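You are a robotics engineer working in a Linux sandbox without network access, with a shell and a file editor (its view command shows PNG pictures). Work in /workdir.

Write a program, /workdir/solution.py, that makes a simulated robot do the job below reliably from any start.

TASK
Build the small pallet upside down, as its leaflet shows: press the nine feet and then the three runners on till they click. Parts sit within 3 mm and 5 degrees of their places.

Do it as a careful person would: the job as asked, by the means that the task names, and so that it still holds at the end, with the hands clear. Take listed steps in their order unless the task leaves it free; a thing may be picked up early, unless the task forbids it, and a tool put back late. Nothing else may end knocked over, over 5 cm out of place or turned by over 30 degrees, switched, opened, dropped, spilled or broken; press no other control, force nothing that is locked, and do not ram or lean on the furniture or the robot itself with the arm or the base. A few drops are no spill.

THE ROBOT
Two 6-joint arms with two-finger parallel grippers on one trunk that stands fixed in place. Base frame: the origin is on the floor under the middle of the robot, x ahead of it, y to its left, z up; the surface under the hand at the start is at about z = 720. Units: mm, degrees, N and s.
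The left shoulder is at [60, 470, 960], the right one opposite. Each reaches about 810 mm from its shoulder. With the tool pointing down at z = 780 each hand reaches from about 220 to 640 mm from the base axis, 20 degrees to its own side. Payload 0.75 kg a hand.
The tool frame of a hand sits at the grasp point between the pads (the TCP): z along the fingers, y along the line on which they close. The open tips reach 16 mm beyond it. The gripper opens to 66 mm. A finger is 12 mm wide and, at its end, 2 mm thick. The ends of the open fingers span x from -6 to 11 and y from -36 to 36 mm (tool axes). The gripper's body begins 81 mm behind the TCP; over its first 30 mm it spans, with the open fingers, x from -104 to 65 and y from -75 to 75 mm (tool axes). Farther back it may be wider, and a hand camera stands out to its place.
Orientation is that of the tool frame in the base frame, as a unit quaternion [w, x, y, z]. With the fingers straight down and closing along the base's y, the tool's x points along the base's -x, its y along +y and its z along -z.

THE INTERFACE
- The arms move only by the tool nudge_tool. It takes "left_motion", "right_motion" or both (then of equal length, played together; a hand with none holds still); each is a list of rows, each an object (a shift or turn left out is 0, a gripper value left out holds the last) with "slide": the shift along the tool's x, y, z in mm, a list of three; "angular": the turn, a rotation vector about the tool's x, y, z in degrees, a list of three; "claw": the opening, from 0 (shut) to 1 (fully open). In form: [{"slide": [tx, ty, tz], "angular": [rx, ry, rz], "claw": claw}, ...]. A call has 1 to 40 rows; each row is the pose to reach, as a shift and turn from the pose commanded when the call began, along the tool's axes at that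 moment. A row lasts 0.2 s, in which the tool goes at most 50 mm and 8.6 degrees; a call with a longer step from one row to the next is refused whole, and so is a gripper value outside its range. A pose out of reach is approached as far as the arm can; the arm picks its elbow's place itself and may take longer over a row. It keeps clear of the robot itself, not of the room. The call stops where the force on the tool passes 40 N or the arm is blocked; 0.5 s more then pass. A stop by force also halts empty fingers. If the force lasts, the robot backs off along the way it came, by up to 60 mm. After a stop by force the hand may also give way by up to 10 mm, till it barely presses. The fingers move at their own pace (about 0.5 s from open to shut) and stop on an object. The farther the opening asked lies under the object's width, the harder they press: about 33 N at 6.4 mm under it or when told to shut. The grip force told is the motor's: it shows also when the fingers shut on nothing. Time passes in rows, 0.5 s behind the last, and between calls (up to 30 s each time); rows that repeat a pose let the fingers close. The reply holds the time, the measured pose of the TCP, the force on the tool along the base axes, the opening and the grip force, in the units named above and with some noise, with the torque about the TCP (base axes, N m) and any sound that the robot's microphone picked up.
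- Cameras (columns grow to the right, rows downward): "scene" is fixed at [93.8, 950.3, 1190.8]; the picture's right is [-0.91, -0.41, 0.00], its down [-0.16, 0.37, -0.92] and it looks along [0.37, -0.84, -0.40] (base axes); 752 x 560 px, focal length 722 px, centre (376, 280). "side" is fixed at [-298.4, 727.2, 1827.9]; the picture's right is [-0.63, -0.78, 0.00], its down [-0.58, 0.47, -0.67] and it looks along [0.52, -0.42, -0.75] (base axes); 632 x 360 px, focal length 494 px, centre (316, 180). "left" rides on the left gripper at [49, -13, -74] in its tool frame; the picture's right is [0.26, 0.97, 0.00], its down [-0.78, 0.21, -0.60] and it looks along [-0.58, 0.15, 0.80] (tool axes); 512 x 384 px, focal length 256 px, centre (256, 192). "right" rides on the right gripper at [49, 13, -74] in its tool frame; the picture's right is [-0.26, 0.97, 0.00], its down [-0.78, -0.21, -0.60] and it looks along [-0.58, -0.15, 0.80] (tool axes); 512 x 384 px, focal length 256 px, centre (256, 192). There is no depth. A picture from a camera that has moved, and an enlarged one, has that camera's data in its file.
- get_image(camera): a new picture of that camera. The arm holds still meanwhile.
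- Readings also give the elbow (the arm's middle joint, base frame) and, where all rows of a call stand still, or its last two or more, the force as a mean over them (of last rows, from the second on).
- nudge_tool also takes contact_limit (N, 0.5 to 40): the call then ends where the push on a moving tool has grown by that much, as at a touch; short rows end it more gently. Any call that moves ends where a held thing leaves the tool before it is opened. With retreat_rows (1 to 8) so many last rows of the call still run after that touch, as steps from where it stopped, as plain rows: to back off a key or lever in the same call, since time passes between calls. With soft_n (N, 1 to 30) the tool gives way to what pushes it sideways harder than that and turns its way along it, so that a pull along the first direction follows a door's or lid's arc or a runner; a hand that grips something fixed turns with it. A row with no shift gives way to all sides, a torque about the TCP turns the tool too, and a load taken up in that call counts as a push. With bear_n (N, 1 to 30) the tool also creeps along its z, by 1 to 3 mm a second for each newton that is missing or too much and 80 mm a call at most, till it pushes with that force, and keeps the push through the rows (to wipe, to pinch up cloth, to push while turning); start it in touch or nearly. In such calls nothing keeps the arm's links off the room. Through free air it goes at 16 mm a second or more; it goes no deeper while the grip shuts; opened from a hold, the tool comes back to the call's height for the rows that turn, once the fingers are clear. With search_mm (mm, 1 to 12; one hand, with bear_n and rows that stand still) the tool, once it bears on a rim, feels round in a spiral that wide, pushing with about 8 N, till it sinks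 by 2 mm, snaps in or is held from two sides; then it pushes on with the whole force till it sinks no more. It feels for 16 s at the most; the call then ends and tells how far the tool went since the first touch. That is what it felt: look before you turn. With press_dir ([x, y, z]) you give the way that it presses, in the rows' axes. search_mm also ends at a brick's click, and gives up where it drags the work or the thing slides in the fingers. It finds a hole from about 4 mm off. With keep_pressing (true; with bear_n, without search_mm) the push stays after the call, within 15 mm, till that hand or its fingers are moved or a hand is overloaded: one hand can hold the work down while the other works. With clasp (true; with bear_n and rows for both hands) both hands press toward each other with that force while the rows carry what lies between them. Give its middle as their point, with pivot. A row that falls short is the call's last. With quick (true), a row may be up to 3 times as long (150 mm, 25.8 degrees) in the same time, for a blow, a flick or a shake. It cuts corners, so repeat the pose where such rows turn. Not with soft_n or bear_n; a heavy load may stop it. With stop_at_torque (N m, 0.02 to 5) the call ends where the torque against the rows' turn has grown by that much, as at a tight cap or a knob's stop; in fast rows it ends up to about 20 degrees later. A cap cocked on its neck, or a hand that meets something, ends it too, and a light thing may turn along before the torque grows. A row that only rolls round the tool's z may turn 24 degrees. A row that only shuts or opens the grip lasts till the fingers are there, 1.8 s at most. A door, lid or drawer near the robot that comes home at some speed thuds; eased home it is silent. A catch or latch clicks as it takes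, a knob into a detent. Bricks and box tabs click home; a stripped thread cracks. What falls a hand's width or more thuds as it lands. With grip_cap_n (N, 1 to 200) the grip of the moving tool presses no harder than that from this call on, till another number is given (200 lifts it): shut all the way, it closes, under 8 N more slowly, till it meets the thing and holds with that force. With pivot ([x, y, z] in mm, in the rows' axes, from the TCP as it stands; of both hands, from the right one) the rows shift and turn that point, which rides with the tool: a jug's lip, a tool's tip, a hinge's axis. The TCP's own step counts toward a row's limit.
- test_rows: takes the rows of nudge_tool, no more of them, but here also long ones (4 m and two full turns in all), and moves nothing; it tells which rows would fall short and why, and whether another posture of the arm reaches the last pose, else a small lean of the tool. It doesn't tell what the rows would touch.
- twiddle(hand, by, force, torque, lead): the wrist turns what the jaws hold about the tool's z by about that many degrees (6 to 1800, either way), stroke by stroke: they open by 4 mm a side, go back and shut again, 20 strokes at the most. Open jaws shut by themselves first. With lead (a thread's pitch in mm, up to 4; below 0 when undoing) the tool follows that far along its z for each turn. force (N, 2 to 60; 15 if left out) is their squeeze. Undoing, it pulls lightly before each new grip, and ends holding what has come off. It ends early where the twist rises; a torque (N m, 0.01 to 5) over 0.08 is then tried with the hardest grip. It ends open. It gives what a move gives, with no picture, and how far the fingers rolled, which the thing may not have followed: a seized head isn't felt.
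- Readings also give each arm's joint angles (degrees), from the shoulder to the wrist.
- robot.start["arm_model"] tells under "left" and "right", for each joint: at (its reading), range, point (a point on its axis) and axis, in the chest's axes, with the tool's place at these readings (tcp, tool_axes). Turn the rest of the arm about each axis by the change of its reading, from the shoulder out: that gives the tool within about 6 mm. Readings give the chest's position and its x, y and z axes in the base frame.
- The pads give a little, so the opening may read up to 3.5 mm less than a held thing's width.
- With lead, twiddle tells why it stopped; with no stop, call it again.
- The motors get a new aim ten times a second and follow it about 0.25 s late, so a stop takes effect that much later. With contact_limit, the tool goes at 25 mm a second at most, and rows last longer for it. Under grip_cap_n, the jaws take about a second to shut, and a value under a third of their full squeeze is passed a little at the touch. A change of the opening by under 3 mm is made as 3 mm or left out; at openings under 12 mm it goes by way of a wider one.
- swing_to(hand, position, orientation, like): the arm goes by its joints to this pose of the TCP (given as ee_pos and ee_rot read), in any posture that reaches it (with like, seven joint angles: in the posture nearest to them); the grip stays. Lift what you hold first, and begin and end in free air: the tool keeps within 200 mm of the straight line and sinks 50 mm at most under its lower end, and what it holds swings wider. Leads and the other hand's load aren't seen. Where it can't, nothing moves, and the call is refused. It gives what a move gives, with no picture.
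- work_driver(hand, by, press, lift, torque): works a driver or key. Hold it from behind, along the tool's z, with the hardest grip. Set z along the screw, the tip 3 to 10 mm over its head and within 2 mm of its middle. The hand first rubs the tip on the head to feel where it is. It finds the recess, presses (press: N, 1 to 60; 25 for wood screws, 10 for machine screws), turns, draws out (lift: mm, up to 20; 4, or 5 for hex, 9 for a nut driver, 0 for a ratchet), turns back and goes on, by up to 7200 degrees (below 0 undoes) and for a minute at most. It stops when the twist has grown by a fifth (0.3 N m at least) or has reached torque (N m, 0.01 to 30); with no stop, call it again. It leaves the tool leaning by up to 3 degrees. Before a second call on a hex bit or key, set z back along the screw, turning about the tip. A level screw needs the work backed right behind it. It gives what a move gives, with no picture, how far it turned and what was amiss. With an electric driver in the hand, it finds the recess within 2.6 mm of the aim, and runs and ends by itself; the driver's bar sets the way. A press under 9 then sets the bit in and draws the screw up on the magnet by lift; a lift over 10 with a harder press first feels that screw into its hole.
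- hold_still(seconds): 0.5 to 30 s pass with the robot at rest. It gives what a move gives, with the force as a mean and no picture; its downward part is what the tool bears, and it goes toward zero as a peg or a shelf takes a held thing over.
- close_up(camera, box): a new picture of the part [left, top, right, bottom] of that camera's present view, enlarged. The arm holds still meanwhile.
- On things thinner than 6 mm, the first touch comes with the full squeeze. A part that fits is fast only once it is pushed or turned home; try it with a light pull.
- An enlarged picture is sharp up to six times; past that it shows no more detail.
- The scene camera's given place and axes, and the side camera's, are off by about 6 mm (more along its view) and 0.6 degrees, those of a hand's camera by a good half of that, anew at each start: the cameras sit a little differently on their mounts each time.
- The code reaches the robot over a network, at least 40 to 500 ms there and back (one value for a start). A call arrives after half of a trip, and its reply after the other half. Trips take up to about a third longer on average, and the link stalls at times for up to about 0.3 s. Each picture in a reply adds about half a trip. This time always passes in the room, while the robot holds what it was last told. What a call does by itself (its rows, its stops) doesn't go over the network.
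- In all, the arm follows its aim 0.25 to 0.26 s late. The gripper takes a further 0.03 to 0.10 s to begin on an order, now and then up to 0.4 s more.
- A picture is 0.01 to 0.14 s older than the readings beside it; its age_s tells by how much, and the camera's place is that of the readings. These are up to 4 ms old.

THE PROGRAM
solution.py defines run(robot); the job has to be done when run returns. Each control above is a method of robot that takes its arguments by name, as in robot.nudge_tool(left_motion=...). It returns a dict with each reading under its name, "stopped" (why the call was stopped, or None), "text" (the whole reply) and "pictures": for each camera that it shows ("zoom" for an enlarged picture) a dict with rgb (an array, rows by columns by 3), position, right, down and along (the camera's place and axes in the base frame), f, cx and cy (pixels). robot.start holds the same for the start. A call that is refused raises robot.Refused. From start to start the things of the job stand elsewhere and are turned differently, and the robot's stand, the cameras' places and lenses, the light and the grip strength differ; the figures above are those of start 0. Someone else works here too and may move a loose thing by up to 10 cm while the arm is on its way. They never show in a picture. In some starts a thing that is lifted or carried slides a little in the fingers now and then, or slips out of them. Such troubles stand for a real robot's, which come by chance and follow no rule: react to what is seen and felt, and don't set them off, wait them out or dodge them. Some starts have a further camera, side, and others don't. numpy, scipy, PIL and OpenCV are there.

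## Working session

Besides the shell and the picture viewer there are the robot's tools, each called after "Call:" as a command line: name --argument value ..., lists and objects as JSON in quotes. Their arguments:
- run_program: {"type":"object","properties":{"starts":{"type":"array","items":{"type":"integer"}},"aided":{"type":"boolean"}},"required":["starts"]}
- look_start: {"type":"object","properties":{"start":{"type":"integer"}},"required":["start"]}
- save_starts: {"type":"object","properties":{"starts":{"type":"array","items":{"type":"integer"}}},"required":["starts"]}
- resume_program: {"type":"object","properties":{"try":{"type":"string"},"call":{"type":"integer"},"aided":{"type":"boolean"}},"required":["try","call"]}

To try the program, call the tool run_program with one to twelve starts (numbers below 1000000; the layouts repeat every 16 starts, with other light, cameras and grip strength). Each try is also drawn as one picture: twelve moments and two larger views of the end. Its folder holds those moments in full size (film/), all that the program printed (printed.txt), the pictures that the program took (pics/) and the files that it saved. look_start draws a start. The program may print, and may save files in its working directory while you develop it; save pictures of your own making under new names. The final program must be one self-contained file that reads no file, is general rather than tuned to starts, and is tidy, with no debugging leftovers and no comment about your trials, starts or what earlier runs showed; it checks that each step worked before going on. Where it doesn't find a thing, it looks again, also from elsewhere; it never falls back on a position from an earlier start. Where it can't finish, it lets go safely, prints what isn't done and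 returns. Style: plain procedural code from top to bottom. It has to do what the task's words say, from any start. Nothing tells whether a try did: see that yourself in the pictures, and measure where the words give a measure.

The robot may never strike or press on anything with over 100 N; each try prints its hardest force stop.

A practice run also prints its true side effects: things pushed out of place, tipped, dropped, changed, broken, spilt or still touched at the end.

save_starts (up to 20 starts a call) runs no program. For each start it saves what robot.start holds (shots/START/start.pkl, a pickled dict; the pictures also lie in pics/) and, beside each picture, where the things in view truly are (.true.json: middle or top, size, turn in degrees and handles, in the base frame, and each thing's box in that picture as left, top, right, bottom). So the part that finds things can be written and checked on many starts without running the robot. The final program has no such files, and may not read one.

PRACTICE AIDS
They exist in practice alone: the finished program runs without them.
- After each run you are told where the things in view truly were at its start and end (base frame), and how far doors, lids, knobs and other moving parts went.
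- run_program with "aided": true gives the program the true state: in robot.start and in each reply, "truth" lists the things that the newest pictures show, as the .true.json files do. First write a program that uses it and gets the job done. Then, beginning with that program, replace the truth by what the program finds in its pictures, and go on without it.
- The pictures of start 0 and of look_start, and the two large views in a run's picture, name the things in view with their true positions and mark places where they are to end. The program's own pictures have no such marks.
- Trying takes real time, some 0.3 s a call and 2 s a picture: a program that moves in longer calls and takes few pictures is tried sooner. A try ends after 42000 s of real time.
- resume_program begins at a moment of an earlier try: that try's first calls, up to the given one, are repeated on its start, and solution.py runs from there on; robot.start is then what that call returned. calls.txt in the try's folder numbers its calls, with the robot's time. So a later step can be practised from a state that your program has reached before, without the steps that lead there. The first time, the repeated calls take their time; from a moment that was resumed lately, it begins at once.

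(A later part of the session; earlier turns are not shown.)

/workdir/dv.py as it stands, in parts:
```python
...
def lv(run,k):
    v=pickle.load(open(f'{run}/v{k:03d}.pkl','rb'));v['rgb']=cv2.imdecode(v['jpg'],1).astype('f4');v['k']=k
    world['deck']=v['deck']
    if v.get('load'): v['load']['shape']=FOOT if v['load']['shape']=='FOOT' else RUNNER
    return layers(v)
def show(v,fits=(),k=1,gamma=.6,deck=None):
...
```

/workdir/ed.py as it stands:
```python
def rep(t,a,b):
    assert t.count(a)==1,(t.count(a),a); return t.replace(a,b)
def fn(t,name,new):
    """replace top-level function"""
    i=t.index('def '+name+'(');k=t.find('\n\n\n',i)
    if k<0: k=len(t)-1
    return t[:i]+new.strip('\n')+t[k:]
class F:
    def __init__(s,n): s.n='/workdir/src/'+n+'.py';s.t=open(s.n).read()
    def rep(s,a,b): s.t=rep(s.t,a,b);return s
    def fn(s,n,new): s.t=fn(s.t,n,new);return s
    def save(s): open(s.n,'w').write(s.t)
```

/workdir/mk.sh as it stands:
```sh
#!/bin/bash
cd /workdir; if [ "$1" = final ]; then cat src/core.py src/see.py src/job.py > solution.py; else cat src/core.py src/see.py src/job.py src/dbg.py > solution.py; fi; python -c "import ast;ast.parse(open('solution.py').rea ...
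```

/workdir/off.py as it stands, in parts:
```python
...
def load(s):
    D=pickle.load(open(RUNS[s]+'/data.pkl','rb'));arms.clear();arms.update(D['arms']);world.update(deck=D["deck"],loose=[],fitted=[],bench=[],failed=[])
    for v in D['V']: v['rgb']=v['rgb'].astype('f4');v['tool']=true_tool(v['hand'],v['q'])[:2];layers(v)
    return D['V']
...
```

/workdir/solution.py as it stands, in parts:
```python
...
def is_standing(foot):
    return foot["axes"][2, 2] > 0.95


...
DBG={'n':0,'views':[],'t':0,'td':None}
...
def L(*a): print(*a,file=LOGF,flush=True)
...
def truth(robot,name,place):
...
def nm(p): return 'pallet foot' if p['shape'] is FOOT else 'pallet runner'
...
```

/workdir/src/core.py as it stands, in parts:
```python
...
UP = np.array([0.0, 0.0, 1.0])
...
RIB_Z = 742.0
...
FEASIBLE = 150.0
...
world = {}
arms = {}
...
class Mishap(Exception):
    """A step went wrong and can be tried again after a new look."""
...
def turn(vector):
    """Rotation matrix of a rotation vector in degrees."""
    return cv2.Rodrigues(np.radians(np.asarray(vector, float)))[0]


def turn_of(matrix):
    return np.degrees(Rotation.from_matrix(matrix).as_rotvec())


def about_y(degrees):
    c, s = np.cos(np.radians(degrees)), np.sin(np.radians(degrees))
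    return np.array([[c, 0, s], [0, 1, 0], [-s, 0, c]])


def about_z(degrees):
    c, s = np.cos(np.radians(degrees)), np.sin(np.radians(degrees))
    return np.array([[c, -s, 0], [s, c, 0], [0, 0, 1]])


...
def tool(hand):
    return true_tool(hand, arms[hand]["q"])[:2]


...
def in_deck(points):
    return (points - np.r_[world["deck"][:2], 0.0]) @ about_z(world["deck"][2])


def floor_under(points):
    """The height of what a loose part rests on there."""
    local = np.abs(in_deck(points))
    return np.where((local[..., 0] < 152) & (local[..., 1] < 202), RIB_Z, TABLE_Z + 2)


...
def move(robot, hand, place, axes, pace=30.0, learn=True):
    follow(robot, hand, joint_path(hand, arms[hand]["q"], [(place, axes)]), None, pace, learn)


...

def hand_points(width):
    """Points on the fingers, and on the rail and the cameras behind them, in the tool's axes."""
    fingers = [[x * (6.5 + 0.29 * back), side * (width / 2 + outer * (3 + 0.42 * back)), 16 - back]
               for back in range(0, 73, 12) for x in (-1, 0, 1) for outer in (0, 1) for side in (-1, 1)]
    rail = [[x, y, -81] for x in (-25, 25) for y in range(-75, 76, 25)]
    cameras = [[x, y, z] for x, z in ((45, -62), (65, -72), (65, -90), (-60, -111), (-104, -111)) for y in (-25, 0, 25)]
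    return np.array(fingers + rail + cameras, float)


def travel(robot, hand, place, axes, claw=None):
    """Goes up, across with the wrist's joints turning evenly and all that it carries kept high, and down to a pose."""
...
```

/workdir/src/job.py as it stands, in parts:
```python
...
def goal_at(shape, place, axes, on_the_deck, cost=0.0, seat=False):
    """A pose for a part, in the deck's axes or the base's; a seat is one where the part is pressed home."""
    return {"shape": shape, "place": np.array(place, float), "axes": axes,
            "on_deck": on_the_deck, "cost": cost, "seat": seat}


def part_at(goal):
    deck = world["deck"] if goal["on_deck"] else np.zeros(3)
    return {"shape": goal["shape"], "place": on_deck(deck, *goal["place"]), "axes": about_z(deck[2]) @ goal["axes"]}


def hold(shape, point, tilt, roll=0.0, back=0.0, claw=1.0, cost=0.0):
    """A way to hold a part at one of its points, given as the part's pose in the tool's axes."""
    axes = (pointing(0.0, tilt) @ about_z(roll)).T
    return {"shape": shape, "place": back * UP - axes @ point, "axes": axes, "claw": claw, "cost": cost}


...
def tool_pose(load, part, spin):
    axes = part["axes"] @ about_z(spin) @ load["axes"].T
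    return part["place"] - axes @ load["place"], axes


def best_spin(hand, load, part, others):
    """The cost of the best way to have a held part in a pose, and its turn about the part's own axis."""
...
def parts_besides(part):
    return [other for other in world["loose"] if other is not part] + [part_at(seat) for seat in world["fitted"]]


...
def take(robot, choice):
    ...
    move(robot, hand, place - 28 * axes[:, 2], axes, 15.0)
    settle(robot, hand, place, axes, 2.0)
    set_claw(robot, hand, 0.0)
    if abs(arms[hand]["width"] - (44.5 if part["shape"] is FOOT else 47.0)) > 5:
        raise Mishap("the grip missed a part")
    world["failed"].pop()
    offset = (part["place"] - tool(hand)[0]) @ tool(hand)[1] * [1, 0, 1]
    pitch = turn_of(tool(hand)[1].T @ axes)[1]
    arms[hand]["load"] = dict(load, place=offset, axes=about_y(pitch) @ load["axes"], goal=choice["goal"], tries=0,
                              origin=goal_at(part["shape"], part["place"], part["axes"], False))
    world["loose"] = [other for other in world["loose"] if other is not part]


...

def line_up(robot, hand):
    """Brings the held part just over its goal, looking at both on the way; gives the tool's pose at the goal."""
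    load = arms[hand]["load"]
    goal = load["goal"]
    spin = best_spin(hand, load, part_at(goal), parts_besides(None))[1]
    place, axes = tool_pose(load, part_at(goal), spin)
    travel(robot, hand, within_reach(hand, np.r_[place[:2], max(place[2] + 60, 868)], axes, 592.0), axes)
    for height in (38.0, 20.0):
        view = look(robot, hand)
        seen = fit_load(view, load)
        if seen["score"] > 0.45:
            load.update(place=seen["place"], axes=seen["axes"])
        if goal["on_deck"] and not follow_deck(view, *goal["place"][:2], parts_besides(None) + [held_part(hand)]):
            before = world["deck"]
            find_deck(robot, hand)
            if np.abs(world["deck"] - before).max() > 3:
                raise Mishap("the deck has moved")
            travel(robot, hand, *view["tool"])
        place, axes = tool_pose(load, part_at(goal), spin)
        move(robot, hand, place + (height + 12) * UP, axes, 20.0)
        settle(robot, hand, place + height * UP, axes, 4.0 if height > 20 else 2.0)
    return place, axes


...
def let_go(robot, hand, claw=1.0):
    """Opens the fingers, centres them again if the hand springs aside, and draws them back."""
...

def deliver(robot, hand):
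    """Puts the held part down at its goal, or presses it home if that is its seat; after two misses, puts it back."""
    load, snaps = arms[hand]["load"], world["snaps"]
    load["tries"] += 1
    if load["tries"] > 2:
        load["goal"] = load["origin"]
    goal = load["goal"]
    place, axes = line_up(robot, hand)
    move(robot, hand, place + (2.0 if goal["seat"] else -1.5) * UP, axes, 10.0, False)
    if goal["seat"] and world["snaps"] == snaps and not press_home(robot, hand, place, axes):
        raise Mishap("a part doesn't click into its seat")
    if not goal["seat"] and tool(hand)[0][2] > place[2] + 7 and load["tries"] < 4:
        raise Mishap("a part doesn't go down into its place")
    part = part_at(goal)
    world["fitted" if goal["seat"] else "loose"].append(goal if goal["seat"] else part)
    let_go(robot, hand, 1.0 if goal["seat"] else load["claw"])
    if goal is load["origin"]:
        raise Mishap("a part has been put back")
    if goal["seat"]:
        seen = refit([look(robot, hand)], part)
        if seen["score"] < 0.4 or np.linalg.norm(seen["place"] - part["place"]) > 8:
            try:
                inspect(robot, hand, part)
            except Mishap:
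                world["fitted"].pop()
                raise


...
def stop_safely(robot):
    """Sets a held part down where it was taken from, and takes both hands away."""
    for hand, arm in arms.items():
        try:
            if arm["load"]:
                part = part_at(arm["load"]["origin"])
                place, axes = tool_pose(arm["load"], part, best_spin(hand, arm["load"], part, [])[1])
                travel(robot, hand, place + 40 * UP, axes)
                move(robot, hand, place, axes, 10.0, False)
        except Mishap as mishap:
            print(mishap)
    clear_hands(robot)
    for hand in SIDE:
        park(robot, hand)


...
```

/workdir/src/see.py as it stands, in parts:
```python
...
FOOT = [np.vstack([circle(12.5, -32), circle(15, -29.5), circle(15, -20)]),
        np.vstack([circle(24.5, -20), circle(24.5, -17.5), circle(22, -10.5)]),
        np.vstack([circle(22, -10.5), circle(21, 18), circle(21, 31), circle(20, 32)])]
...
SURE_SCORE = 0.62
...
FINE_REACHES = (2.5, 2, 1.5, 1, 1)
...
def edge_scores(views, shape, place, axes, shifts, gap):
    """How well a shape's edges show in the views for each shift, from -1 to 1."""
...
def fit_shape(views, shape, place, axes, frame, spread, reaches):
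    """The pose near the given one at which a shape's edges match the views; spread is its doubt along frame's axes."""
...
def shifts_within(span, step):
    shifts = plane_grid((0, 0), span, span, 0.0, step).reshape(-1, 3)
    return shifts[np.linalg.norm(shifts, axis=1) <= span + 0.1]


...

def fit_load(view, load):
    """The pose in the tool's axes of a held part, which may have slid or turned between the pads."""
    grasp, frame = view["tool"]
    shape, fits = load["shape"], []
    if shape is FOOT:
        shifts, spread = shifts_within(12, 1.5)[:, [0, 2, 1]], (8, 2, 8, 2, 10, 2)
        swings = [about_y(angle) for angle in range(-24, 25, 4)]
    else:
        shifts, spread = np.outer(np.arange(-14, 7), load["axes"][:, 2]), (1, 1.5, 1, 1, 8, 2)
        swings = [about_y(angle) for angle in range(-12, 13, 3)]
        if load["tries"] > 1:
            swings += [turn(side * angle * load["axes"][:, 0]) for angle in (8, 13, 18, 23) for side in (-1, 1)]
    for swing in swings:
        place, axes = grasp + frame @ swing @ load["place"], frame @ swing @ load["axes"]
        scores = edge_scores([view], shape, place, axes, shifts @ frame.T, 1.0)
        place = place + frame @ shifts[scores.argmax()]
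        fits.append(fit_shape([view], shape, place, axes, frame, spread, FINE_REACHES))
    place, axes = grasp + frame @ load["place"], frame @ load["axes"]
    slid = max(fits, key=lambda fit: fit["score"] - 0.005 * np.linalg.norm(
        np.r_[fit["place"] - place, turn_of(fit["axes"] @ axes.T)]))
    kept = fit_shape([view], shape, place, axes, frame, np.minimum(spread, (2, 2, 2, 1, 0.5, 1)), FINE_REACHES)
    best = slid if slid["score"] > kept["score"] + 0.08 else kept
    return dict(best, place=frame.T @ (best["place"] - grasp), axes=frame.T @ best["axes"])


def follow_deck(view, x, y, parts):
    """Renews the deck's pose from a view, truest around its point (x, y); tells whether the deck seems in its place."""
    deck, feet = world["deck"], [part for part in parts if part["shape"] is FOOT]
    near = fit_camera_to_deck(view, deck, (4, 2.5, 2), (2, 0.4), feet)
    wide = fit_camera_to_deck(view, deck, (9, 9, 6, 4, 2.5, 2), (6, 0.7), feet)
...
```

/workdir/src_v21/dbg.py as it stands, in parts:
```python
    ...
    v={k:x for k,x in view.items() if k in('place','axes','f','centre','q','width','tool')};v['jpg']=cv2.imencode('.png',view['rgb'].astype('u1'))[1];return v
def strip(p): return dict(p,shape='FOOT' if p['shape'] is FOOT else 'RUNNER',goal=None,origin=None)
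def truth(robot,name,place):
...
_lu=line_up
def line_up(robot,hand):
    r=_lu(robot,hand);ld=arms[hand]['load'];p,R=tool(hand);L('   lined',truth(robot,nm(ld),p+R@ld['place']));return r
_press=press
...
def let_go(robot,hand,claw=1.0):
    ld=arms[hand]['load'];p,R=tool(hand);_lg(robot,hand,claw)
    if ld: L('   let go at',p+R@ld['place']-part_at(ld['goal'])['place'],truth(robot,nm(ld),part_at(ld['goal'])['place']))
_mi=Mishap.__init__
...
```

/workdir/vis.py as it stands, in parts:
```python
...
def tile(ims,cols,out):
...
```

View /workdir/v/a.png

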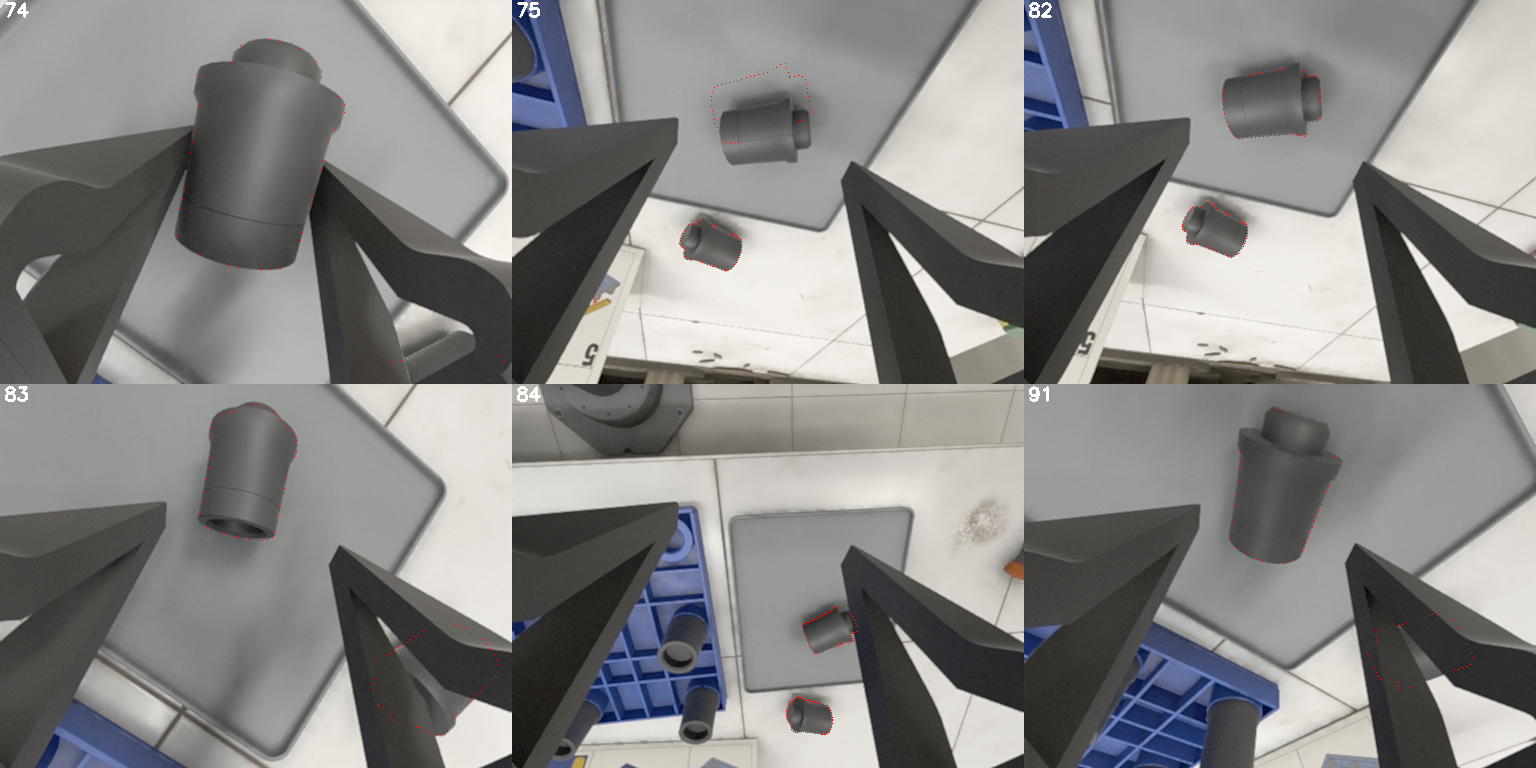

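```bash
cd /workdir && python - <<'E'
from ed import *
s=F('see')
s.fn('fit_load','''
def fit_load(view, load):
    """The pose in the tool's axes of a held part, which may have slid or turned a little or far between the pads."""
    grasp, frame = view["tool"]
    shape, held_place, held_axes = load["shape"], grasp + frame @ load["place"], frame @ load["axes"]
    spread = (8, 2, 8, 2, 10, 2) if shape is FOOT else (1, 1.5, 1, 1, 8, 2)
    best = fit_shape([view], shape, held_place, held_axes, frame, np.minimum(spread, (2, 2, 2, 1, 0.5, 1)), FINE_REACHES)
    for scale in (1, 3):
        if shape is FOOT:
            shifts = shifts_within(12 * scale, 1.5)[:, [0, 2, 1]]
            swings = [about_y(angle) for angle in range(-24 * scale, 24 * scale + 1, 4)]
        else:
            shifts = np.outer(np.arange(-11 - 3 * scale, 4 + 3 * scale), load["axes"][:, 2])
            swings = [about_y(angle) for angle in range(-12 * scale, 12 * scale + 1, 3)]
            if load["tries"] > 1:
                swings += [turn(side * angle * load["axes"][:, 0]) for angle in (8, 13, 18, 23) for side in (-1, 1)]
        fits = []
        for swing in swings:
            place, axes = grasp + frame @ swing @ load["place"], frame @ swing @ load["axes"]
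            place = place + frame @ shifts[edge_scores([view], shape, place, axes, shifts @ frame.T, 1.0).argmax()]
            fits.append(fit_shape([view], shape, place, axes, frame, spread, FINE_REACHES))
        slid = max(fits, key=lambda fit: fit["score"] - 0.005 / scale * np.linalg.norm(
            np.r_[fit["place"] - held_place, turn_of(fit["axes"] @ held_axes.T)]))
        if slid["score"] > best["score"] + 0.08:
            best = slid
        if best["score"] > SURE_SCORE:
            break
    return dict(best, place=frame.T @ (best["place"] - grasp), axes=frame.T @ best["axes"])
''').save()
E
cat > t25.py <<'E'
from dv import *
ims=[]
for a in sys.argv[1:]:
    r,ks=a.split(':');run=glob.glob('runs/'+r+'*')[0];first=None
    for k in ks.split(','):
        v=lv(run,int(k));ld=dict(v['load'],tries=1)
        if first is not None: ld.update(place=first['place'],axes=first['axes'])
        t=time.time();s=fit_load(v,ld);first=s
        print(r,k,s['place'],s['place']-ld['place'],turn_of(s['axes']@ld['axes'].T),f"{s['score']:.2f} {time.time()-t:.1f}s")
        p,R=v['tool'];ims.append(show(v,[dict(shape=s['shape'],place=p+R@s['place'],axes=R@s['axes'])]))
tile(ims[:12],4,'v/a.png')
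E
python t25.py 030_start204:35,36,37,39,41,45,53 018_start0:73,74 030_start207:90,91 015_start1:78
```

```text
030_start204 35 [ 7.14  1.15 44.11] [ 4.95  1.15 30.93] [-2.74 -0.79  0.35] 0.81 1.3s
030_start204 36 [ 7.26  1.03 43.91] [ 0.12 -0.11 -0.2 ] [-0.18 -0.01 -0.01] 0.73 0.2s
030_start204 37 [-0.8  -0.51 41.88] [-8.06 -1.54 -2.03] [  2.32 -15.96  -0.07] 0.80 0.2s
030_start204 39 [ 3.43 -0.34 41.13] [ 4.24  0.17 -0.76] [-0.29  7.82 -0.08] 0.77 0.2s
030_start204 41 [11.64 -0.17 36.46] [ 8.2   0.17 -4.67] [-0.22 18.01  0.03] 0.59 1.2s
030_start204 45 [22.83 -0.37 29.92] [11.19 -0.2  -6.54] [ 0.59 34.33 -0.66] 0.61 1.2s
030_start204 53 [28.12  0.48 11.06] [  5.3    0.85 -18.86] [ -0.1  -35.66   0.09] 0.50 1.1s
018_start0 73 [ -2.28  -1.3  -12.86] [  5.87  -1.3  -18.13] [-0.37 48.53 -1.07] 0.72 1.2s
018_start0 74 [ -2.21  -1.29 -12.97] [ 0.08  0.   -0.12] [-0.14  0.09 -0.21] 0.73 0.2s
030_start207 90 [ 7.18 -0.54  3.85] [ 0.35 -0.54 -0.74] [ 0.08 -0.07  0.14] 0.54 0.9s
030_start207 91 [ 7.2  -0.51  3.62] [ 0.02  0.04 -0.23] [ 0.04 -0.08  0.06] 0.55 1.0s
015_start1 78 [ 4.72 -0.62 -3.47] [ 0.04 -0.13 -0.13] [ 0.01 -0.06 -0.13] 0.74 0.1s
```

View /workdir/v/a.png

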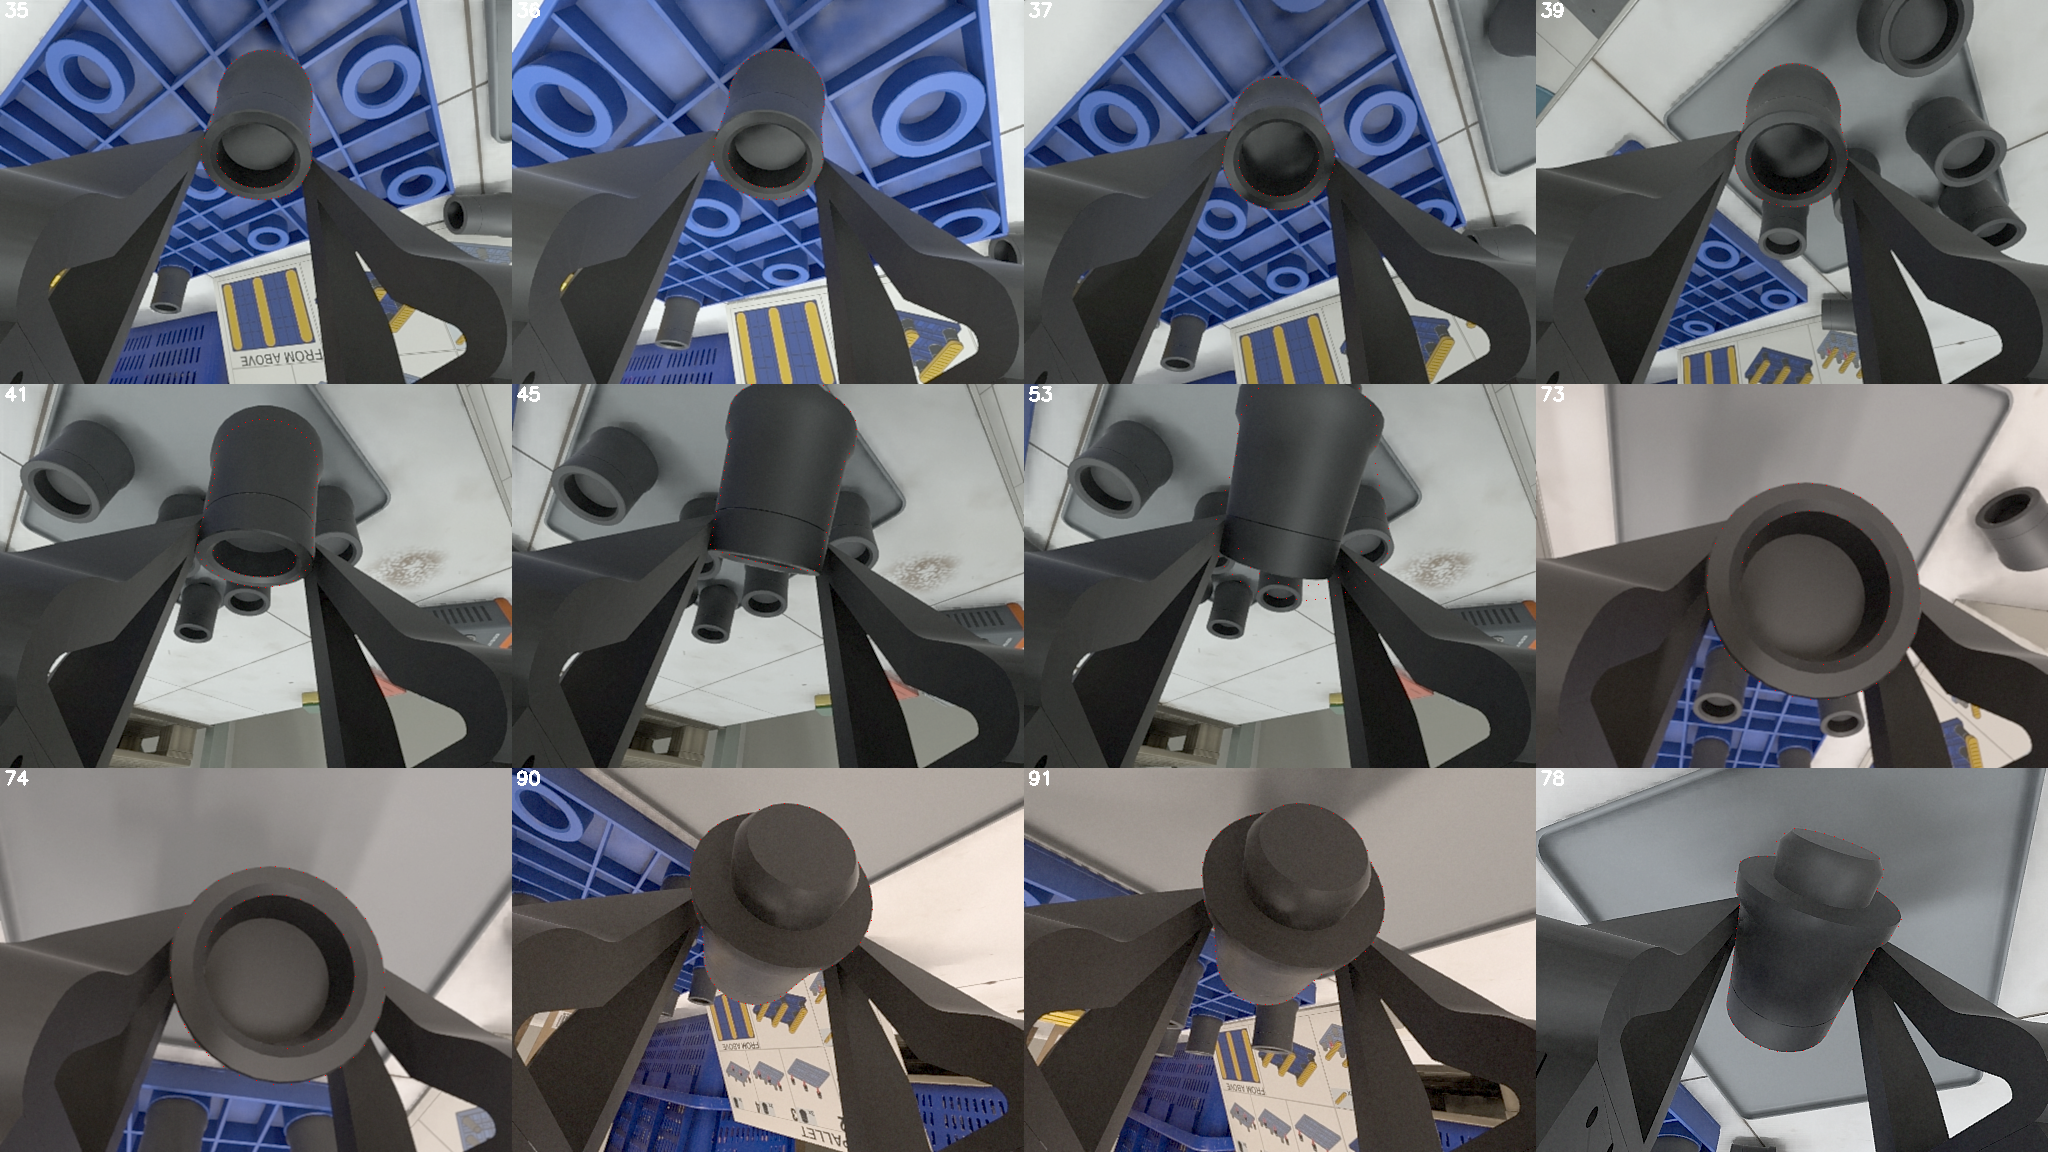

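```bash
cd /workdir && cat t9.py | head -50; python t9.py > /tmp/t9_before.txt 2>&1; python - <<'E'
from ed import *
c=F('core')
c.fn('hand_points','''
def hand_points(width):
    """Points in the tool's axes: on the fingers, on the rail and the cameras behind them, and on their way in."""
    fingers = [[x * (6.5 + 0.29 * back), side * (width / 2 + outer * (3 + 0.42 * back)), 16 - back]
               for back in range(0, 73, 12) for x in (-1, 0, 1) for outer in (0, 1) for side in (-1, 1)]
    rail = [[x, y, -81] for x in (-25, 25) for y in range(-75, 76, 25)]
    cameras = [[x, y, z] for x, z in ((45, -62), (65, -72), (65, -90), (-60, -111), (-104, -111)) for y in (-25, 0, 25)]
    return np.vstack([fingers] + [np.array(rail + cameras) - back * UP for back in (0, 25, 50)])
''').save()
j=F('job')
j.rep('''    arms[hand]["load"] = dict(load, place=offset, axes=about_y(pitch) @ load["axes"], goal=choice["goal"], tries=0,
                              origin=goal_at(part["shape"], part["place"], part["axes"], False))
''','''    arms[hand]["load"] = dict(load, place=offset, axes=about_y(pitch) @ load["axes"], tries=0,
                              goal=choice["goal"], origin=goal_of(part), grasp=(place, axes))
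''')
j.rep('''def hold(shape''','''def goal_of(part):
    """The goal that a part fills where it lies."""
    if floor_under(part["place"]) < RIB_Z:
        return goal_at(part["shape"], part["place"], part["axes"], False)
    return goal_at(part["shape"], in_deck(part["place"]), about_z(-world["deck"][2]) @ part["axes"], True)


def hold(shape''')
j.rep('''def line_up(robot, hand):
    """Brings the held part just over its goal, looking at both on the way; gives the tool's pose at the goal."""
    load = arms[hand]["load"]
    goal = load["goal"]
    spin = best_spin(hand, load, part_at(goal), parts_besides(None))[1]
''','''def line_up(robot, hand, goal, spin):
    """Brings the held part just over a goal, looking at both on the way; gives the tool's pose at the goal."""
    load = arms[hand]["load"]
''')
j.rep('''            load.update(place=seen["place"], axes=seen["axes"])
''','''            swing = np.linalg.norm(turn_of(seen["axes"] @ load["axes"].T))
            load.update(place=seen["place"], axes=seen["axes"])
            if swing > 15:
                raise Mishap("a part has turned in the fingers")
''')
j.rep('''def deliver(robot, hand):
    """Puts the held part down at its goal, or presses it home if that is its seat; after two misses, puts it back."""
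    load, snaps = arms[hand]["load"], world["snaps"]
    load["tries"] += 1
    if load["tries"] > 2:
        load["goal"] = load["origin"]
    goal = load["goal"]
    place, axes = line_up(robot, hand)
''','''def set_down(robot, hand):
    """Lowers the held part step by step where it was taken from, till it touches, and lets it go."""
    place, axes = arms[hand]["load"]["grasp"]
    travel(robot, hand, place + 56 * UP, axes)
    for height in range(48, -9, -8):
        before = tool(hand)[0][2]
        move(robot, hand, place + height * UP, axes, 10.0, False)
        if height < 48 and before - tool(hand)[0][2] < 3:
            break
    let_go(robot, hand, arms[hand]["load"]["claw"])


def deliver(robot, hand):
    """Puts the held part down at its goal, or presses it home if that is its seat; after two misses, puts it back."""
    load, snaps = arms[hand]["load"], world["snaps"]
    load["tries"] += 1
    for goal, most_tries in ((load["goal"], 2), (load["origin"], 3)):
        cost, spin = best_spin(hand, load, part_at(goal), parts_besides(None))
        if load["tries"] <= most_tries and cost < 2 * FEASIBLE:
            break
    else:
        set_down(robot, hand)
        raise Mishap("a part has been set down by feel")
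    place, axes = line_up(robot, hand, goal, spin)
''')
j.rep(''' > place[2] + 7 and load["tries"] < 4:''',''' > place[2] + 7:''')
j.rep('''                part = part_at(arm["load"]["origin"])
                place, axes = tool_pose(arm["load"], part, best_spin(hand, arm["load"], part, [])[1])
                travel(robot, hand, place + 40 * UP, axes)
                move(robot, hand, place, axes, 10.0, False)
''','''                set_down(robot, hand)
''')
j.save()
d=F('dbg')
d.rep('''def line_up(robot,hand):
    r=_lu(robot,hand);''','''def line_up(robot,hand,g,s):
    arms[hand]['load']['aimed']=g;r=_lu(robot,hand,g,s);''')
d.t=d.t.replace("part_at(ld['goal'])","part_at(ld.get('aimed',ld['goal']))").replace("goal=None,origin=None","goal=None,origin=None,aimed=None")
d.save()
E
./mk.sh; python t9.py > /tmp/t9_after.txt 2>&1; wc -l /tmp/t9_*.txt; diff /tmp/t9_before.txt /tmp/t9_after.txt | cut -c1-250 | head -60
```

```text
exec(open('off.py').read())
np.set_printoptions(precision=0)
LY=pickle.load(open('found.pkl','rb'))
for s in map(int,sys.argv[1:]):
    V=load(s);d=world['deck'];print('LAYOUT',s,d)
    world['loose']=[dict(f,shape=FOOT) for f in LY[s] if f['score']>.56];note_bench()
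    seats = [goal_at(FOOT, [x, y, FOOT_SEAT_Z], np.eye(3), True, seat=True) for x, y in SOCKETS]
    seats += [goal_at(RUNNER, [0, y, RUNNER_SEAT_Z], np.eye(3), True, seat=True) for y in (COLUMN_Y, 0, -COLUMN_Y)]
    for n,seat in enumerate(seats):
        if n==9: world['loose']=find_runners(V[9:11],d[:2]+[0,-350],260,220)
        for k in range(6):
            t=time.time();c=next_move(seat);h=c['hand'];g=c['goal'];o=parts_besides(c['part'])
            p,R=tool_pose(c['load'],c['part'],c['spin']);c2,sp=best_spin(h,c['load'],part_at(g),o);p2,R2=tool_pose(c['load'],part_at(g),sp)
            print(n,h[0],c['part']['place'],'->',g['place'],f"cost {c['cost']:.0f} ang {np.degrees(np.arccos(-c['load']['axes'][2,2])):.0f}",c['load']['place'],f"slope {np.degrees(np.arcsin(R[2,1])):.0f}",joints_for(h,p,R)[3:],int(reach_of(h,p,R)),'|',joints_for(h,p2,R2)[3:],int(reach_of(h,p2,R2)),f'{c2:.0f} {time.time()-t:.1f}s')
            world['loose']=[x for x in world['loose'] if x is not c['part']]
            if g['seat']: world['fitted'].append(g);break
            world['loose'].append(part_at(g))
0 /tmp/t9_after.txt
0 /tmp/t9_before.txt
0 total
```

```bash
cd /workdir && cat off.py | head -20; sed '1a import os\nif os.environ.get("OLD"):\n    _hp=hand_points\n    hand_points=lambda w:_hp(w)[:84+29]' t9.py > t9b.py; A=$(seq 0 15); (OLD=1 python t9b.py $A > /tmp/t9_before.txt 2>&1 &) ; python t9b.py $A > /tmp/t9_after.txt 2>&1; sleep 5; wc -l /tmp/t9_*.txt; diff <(sed 's/ [0-9.]*s$//' /tmp/t9_before.txt) <(sed 's/ [0-9.]*s$//' /tmp/t9_after.txt) | cut -c1-200 | head -70
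```

```text
import pickle,sys,glob,time
exec(open('src/core.py').read()+open('src/see.py').read()+open('src/job.py').read())
from vis import tile
np.set_printoptions(precision=2,suppress=True,linewidth=170)
RUNS={int(r.split('start')[1]):r for r in sorted(glob.glob('runs/01[01]_start*'))}
def load(s):
    D=pickle.load(open(RUNS[s]+'/data.pkl','rb'));arms.clear();arms.update(D['arms']);world.update(deck=D["deck"],loose=[],fitted=[],bench=[],failed=[])
    for v in D['V']: v['rgb']=v['rgb'].astype('f4');v['tool']=true_tool(v['hand'],v['q'])[:2];layers(v)
    return D['V']
def feet_truth(v):
    out=[]
    for t in v['truth']:
        if t['name']=='pallet foot' and all(np.linalg.norm(t['w']-o['w'])>45 for o in out): out.append(t)
    return out
def draw(v,fits,shape=None,k=1,gamma=.6,mask=False):
    im=(255*(v['rgb']/255.)**gamma).astype('u1')
    if mask: im[...,0]=np.where(v['free']>0,im[...,0],im[...,0]//2+60)
    im=cv2.resize(im,None,fx=k,fy=k,interpolation=cv2.INTER_CUBIC)
    for f in fits:
        p,n,_=edge_marks(v,shape or FOOT,f['place'],f['axes'])
  41 /tmp/t9_after.txt
  41 /tmp/t9_before.txt
  82 total
```

```bash
cd /workdir && tail -22 /tmp/t9_after.txt | cut -c1-200; ls runs/01[01]_start*/data.pkl
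```

```text
0 r [386.  12. 762.] -> [ 118. -168.  766.] cost 9 ang 20 [ 5.  0. 13.] slope 0 [ 2. 37. -3.] 516 | [ 1. 46. -2.] 555 0 0.1s
1 l [336. 417. 758.] -> [118.   0. 766.] cost 28 ang 25 [ 6.  0. 13.] slope 0 [  19.   52. -153.] 340 | [ 2. 41. -5.] 563 1 0.2s
2 l [424. 341. 757.] -> [118. 168. 766.] cost 10 ang 10 [ 2.  0. 14.] slope -0 [ 10.  27. -41.] 356 | [-2. 51.  4.] 531 1 0.2s
3 l [424. 417. 758.] -> [   0. -168.  766.] cost 35 ang 35 [ 8.  0. 11.] slope -0 [-33.  63. 146.] 418 | [-6. 31.  9.] 567 3 0.2s
4 l [424. 493. 758.] -> [  0.   0. 766.] cost 9 ang 10 [ 2.  0. 14.] slope 0 [ 1. 22. -4.] 330 | [ 0. 49. -7.] 521 1 0.2s
5 l [512. 417. 757.] -> [  0. 168. 766.] cost 11 ang 10 [ 2.  0. 14.] slope 0 [ 10.  38. -53.] 430 | [-0. 34. -2.] 423 0 0.2s
6 l [513. 493. 757.] -> [-118. -168.  766.] cost 10 ang 15 [ 4.  0. 14.] slope 0 [ 1. 25. -3.] 401 | [-2. 53.  5.] 566 2 0.2s
7 l [268. 513. 743.] -> [424. 417. 756.] cost 32 ang 50 [6. 0. 8.] slope 0 [-58.  46.  -5.] 248 | [  14.   96. -163.] 513 18 0.2s
7 l [424. 417. 756.] -> [-118.    0.  766.] cost 9 ang 10 [ 2.  0. 14.] slope 0 [-0. 22. -1.] 333 | [-2. 37.  6.] 441 1 0.2s
8 l [600. 420. 744.] -> [424. 417. 747.] cost 24 ang 90 [8. 0. 2.] slope -0 [ 1. 62. 70.] 547 | [-0. 38.  9.] 386 1 0.6s
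8 l [424. 417. 747.] -> [424. 417. 756.] cost 19 ang 50 [6. 0. 5.] slope 0 [ 3. 91.  6.] 515 | [  14.   96. -163.] 512 18 0.2s
8 l [424. 417. 756.] -> [-118.  168.  766.] cost 12 ang 10 [ 2.  0. 14.] slope 0 [-0. 22. -1.] 333 | [ 0. 22. -4.] 323 4 0.2s
9 r [ 429. -199.  750.] -> [-34. -84. 768.] cost 65 ang 12 [-1.  0. -3.] slope 0 [-13.  32.  52.] 429 | [-11.  60.  63.] 557 12 1.2s
9 l [410. -10. 768.] -> [  0. 168. 812.] cost 26 ang 12 [-1.  0. -3.] slope 0 [-12.  61.  61.] 568 | [-11.  38.  39.] 424 7 0.1s
10 r [ 426. -278.  750.] -> [-34. -84. 768.] cost 67 ang 12 [-1.  0. -3.] slope -0 [-14.  25.  44.] 382 | [-11.  60.  63.] 557 12 1.3s
10 l [410. -10. 768.] -> [  0.   0. 812.] cost 28 ang 12 [-1.  0. -3.] slope 0 [-12.  61.  61.] 568 | [-12.  55.  53.] 528 8 0.1s
11 r [ 424. -356.  750.] -> [   0. -168.  812.] cost 26 ang 12 [-1.  0. -3.] slope 0 [-11.  19.  32.] 347 | [-11.  54.  56.] 511 9 0.0s
Traceback (most recent call last):
  File "/workdir/t9b.py", line 9, in <module>
    V=load(s);d=world['deck'];print('LAYOUT',s,d)
  File "<string>", line 7, in load
KeyError: 2
runs/010_start1/data.pkl
runs/010_start12/data.pkl
runs/011_start0/data.pkl
runs/011_start10/data.pkl
runs/011_start11/data.pkl
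runs/011_start14/data.pkl
runs/011_start15/data.pkl
runs/011_start4/data.pkl
runs/011_start5/data.pkl
runs/011_start6/data.pkl
runs/011_start7/data.pkl
runs/011_start9/data.pkl
```

```bash
cd /workdir && A="0 1 4 5 6 7 9 10 11 12 14 15"; (OLD=1 python t9b.py $A > /tmp/t9_before.txt 2>&1 &) ; python t9b.py $A > /tmp/t9_after.txt 2>&1; sleep 5; wc -l /tmp/t9_*.txt; diff <(sed 's/ [0-9.]*s$//' /tmp/t9_before.txt) <(sed 's/ [0-9.]*s$//' /tmp/t9_after.txt) | cut -c1-170 | head -50; grep -o "cost [0-9]*" /tmp/t9_after.txt | sort -k2 -n | tail -5
```

```text
  231 /tmp/t9_after.txt
  230 /tmp/t9_before.txt
  461 total
47c47,48
< 8 l [631. 344. 744.] -> [429. 426. 756.] cost 53 ang 50 [6. 0. 5.] slope -0 [-62.  38. -76.] 496 | [-16.  97. 161.] 511 18
---
> 8 l [631. 344. 744.] -> [429. 426. 747.] cost 45 ang 60 [ 7.  0. 10.] slope -0 [-41.  39. -97.] 507 | [ 5. 83.  3.] 492 1
> 8 l [429. 426. 747.] -> [429. 426. 756.] cost 20 ang 50 [6. 0. 5.] slope 0 [ 5. 95.  3.] 519 | [-16.  97. 161.] 511 18
144c145
< 8 l [450. 325. 747.] -> [521. 326. 756.] cost 25 ang 50 [6. 0. 5.] slope 0 [26. 86. 29.] 524 | [-44.  80. 132.] 529 18
---
> 8 l [450. 325. 747.] -> [521. 326. 756.] cost 25 ang 50 [6. 0. 5.] slope 0 [26. 86. 29.] 524 | [  44.   84. -134.] 541 18
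cost 107
cost 112
cost 112
cost 159
cost 224
```

```bash
cd /workdir && grep -E "LAYOUT|cost (224|159|112|107)" /tmp/t9_after.txt | grep -B1 cost | cut -c1-190; awk 'length>120{print FILENAME": "FNR": "length}' src/core.py src/see.py src/job.py
```

```text
LAYOUT 10 [509. -22.  -0.]
1 l [434. 323. 758.] -> [-59. 105. 762.] cost 112 ang 10 [ 2.  0. 14.] slope -0 [ 11.  28. -40.] 372 | [-0. 47.  5.] 515 1 0.8s
9 r [ 553. -312.  750.] -> [-34.  72. 768.] cost 159 ang 36 [-11.   0.   5.] slope -0 [-81.  21. 105.] 411 | [-40.  50.  66.] 578 58 2.3s
LAYOUT 11 [463. -34.  -0.]
9 r [ 498. -307.  750.] -> [-34.  72. 768.] cost 107 ang 16 [-24.   0.   4.] slope -0 [-8. 21. 25.] 397 | [-10.  61.  54.] 577 23 1.0s
LAYOUT 12 [496. -26.   1.]
8 l [702. 198. 743.] -> [405. 327. 747.] cost 224 ang 90 [ 8.  0. 10.] slope 40 [ -3.  22. -90.] 564 | [ 2. 42. -7.] 392 1 0.3s
9 r [ 464. -298.  750.] -> [-34.  72. 768.] cost 112 ang 32 [-12.   0.   4.] slope -0 [   8.   90. -165.] 545 | [-34.  50.  67.] 567 18 0.9s
src/see.py: 326: 121
```

```bash
cd /workdir && python - <<'E'
from ed import *
F('see').rep('''    best = fit_shape([view], shape, held_place, held_axes, frame, np.minimum(spread, (2, 2, 2, 1, 0.5, 1)), FINE_REACHES)
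''','''    firm = np.minimum(spread, (2, 2, 2, 1, 0.5, 1))
    best = fit_shape([view], shape, held_place, held_axes, frame, firm, FINE_REACHES)
''').save()
E
cat > src/scen3.py <<'E'

SC={'n':0}
_take3=take
def take(robot,c):
    _take3(robot,c);ld=arms[c['hand']]['load'];SC['n']+=1
    key=(ld['shape'] is FOOT,bool(floor_under(tool(c['hand'])[0])<RIB_Z),bool(is_standing(c['part'])))
    k=SC.get(key,0);SC[key]=k+1
    if k<2: ld['tries']=3-k;L('SCENARIO tries',key,ld['tries'])
_sd=set_down
def set_down(robot,hand):
    n=DBG['n'];ld=arms[hand]['load'];_sd(robot,hand);L('   set down calls',DBG['n']-n,truth(robot,nm(ld),part_at(ld['origin'])['place']))
E
./mk.sh; cat src/scen3.py >> solution.py; rm -rf runs/*/pics
```

```text
(no output)
```

Call:
run_program --starts '[204,201]' --aided true

```text
start 204: the program ran to its end; ended at 2409 s after 1178 calls; force stops 0; side effects: none; picture: runs/031_start204/film.png
truly, at the start (base frame, mm): pallet deck middle [492.0, -32.0, 733.0], turned -90.0 degrees; pallet foot middle [392.0, 396.0, 756.0], turned -90.0 degrees; pallet foot middle [392.0, 320.0, 756.0], turned -90.0 degrees; pallet foot middle [392.0, 244.0, 756.0], turned -90.0 degrees; pallet foot middle [480.0, 396.0, 756.0], turned -90.0 degrees; pallet foot middle [480.0, 320.0, 756.0], turned -90.0 degrees; pallet foot middle [480.0, 244.0, 756.0], turned -90.0 degrees; pallet foot middle [568.0, 396.0, 756.0], turned -90.0 degrees; pallet foot middle [565.0, 334.0, 747.0], turned 131.0 degrees; pallet foot middle [698.0, 191.0, 743.0], turned 120.0 degrees; pallet runner middle [458.0, -303.0, 737.0], turned -90.0 degrees; pallet runner middle [458.0, -381.0, 737.0], turned -90.0 degrees; pallet runner middle [458.0, -459.0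, 737.0], turned -90.0 degrees; foot tray middle [480.0, 320.0, 725.0], turned -90.0 degrees; runner tray middle [458.0, -381.0, 724.0], turned -90.0 degrees
truly, at the end (base frame, mm): pallet deck middle [493.0, -34.0, 733.0], turned -90.0 degrees; pallet foot middle [610.0, -202.0, 766.0], turned -149.0 degrees; pallet foot middle [493.0, 134.0, 766.0], turned -69.0 degrees; pallet foot middle [611.0, -34.0, 766.0], turned -144.0 degrees; pallet foot middle [492.0, -202.0, 766.0], turned -150.0 degrees; pallet foot middle [611.0, 134.0, 766.0], turned -69.0 degrees; pallet foot middle [374.0, -201.0, 766.0], turned -86.0 degrees; pallet foot middle [493.0, -34.0, 766.0], turned -89.0 degrees; pallet foot middle [375.0, -33.0, 766.0], turned 41.0 degrees; pallet foot middle [375.0, 135.0, 766.0], turned 21.0 degrees; pallet runner middle [493.0, 134.0, 799.0], turned 90.0 degrees; pallet runner middle [493.0, -34.0, 799.0], turned -90.0 degrees; pallet runner middle [492.0, -202.0, 799.0], turned -90.0 degrees; runner tray middle [458.0, -380.0, 724.0], turned -90.0 degrees; foot tray middle [480.0, 320.0, 725.0], turned -90.0 degrees; barcode reader middle [390.0, 640.0, 742.0], turned -30.0 degrees
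truly, parts that move: left full carton flap turns from 0 (shut) to 190 (open) degrees: 243 at the start, 243 to 243 on the way, 243 at the end; barcode reader clear key slides from 0 (shut) to 2 (open) mm: -0 at the start, -0 to -0 on the way, -0 at the end
trying again: a part has moved
trying again: a part slipped from the left hand
trying again: a part has been put back
trying again: a part has been set down by feel
trying again: a part has been put back
trying again: a part slipped from the left hand
trying again: a part slipped from the right hand
trying again: a part has been set down by feel
trying again: a part has been put back
trying again: a part slipped from the left hand
trying again: a part has been set down by feel
trying again: a part has been put back
trying again: a part has been set down by feel
trying again: a part has been put back
trying again: a part slipped from the right hand
The pallet is built.

start 201: the program ran to its end; ended at 1240 s after 852 calls; force stops 0; side effects: none; picture: runs/031_start201/film.png
truly, at the start (base frame, mm): pallet deck middle [482.0, 125.0, 733.0], turned -89.0 degrees; pallet foot middle [392.0, 546.0, 756.0], turned -90.0 degrees; pallet foot middle [392.0, 470.0, 756.0], turned -90.0 degrees; pallet foot middle [392.0, 394.0, 756.0], turned -90.0 degrees; pallet foot middle [480.0, 546.0, 756.0], turned -90.0 degrees; pallet foot middle [480.0, 470.0, 756.0], turned -90.0 degrees; pallet foot middle [480.0, 394.0, 756.0], turned -90.0 degrees; pallet foot middle [568.0, 546.0, 756.0], turned -90.0 degrees; pallet foot middle [568.0, 470.0, 756.0], turned -90.0 degrees; pallet foot middle [658.0, 453.0, 743.0], turned 137.0 degrees; pallet runner middle [459.0, -148.0, 737.0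], turned -86.0 degrees; pallet runner middle [465.0, -226.0, 737.0], turned -86.0 degrees; pallet runner middle [471.0, -304.0, 737.0], turned -86.0 degrees; foot tray middle [480.0, 470.0, 725.0], turned -90.0 degrees; runner tray middle [465.0, -226.0, 724.0], turned -86.0 degrees
truly, at the end (base frame, mm): pallet deck middle [487.0, 123.0, 733.0], turned -89.0 degrees; pallet foot middle [605.0, 125.0, 766.0], turned 172.0 degrees; pallet foot middle [608.0, -43.0, 766.0], turned -77.0 degrees; pallet foot middle [601.0, 293.0, 766.0], turned -99.0 degrees; pallet foot middle [483.0, 291.0, 766.0], turned -119.0 degrees; pallet foot middle [487.0, 123.0, 766.0], turned -158.0 degrees; pallet foot middle [490.0, -45.0, 766.0], turned 152.0 degrees; pallet foot middle [369.0, 121.0, 766.0], turned -148.0 degrees; pallet foot middle [372.0, -47.0, 766.0], turned -179.0 degrees; pallet foot middle [365.0, 289.0, 766.0], turned -71.0 degrees; pallet runner middle [483.0, 291.0, 799.0], turned -89.0 degrees; pallet runner middle [487.0, 123.0, 799.0], turned -89.0 degrees; pallet runner middle [490.0, -45.0, 799.0], turned -89.0 degrees; foot tray middle [481.0, 470.0, 725.0], turned -90.0 degrees; left full carton flap middle [584.0, -555.0, 1122.0], turned to 243.0 degrees (shut 0.0, open 190.0); runner tray middle [465.0, -223.0, 724.0], turned -86.0 degrees
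truly, parts that move: left full carton flap turns from 0 (shut) to 190 (open) degrees: 243 at the start, 243 to 243 on the way, 243 at the end; barcode reader clear key slides from 0 (shut) to 2 (open) mm: -0 at the start, -0 to -0 on the way, -0 at the end; near full carton flap turns from 0 (shut) to 190 (open) degrees: 267 at the start, 267 to 267 on the way, 267 at the end; barcode reader power key slides from 0 (shut) to 2 (open) mm: -0 at the start, -0 to -0 on the way, -0 at the end
trying again: a part has moved
trying again: a part has been set down by feel
trying again: a part has been put back
trying again: a part has been set down by feel
trying again: a part has been put back
trying again: a part has been set down by feel
trying again: a part has been put back
trying again: a part has been set down by feel
trying again: a part has been put back
trying again: a part has been set down by feel
trying again: a part has been put back
The pallet is built.
```

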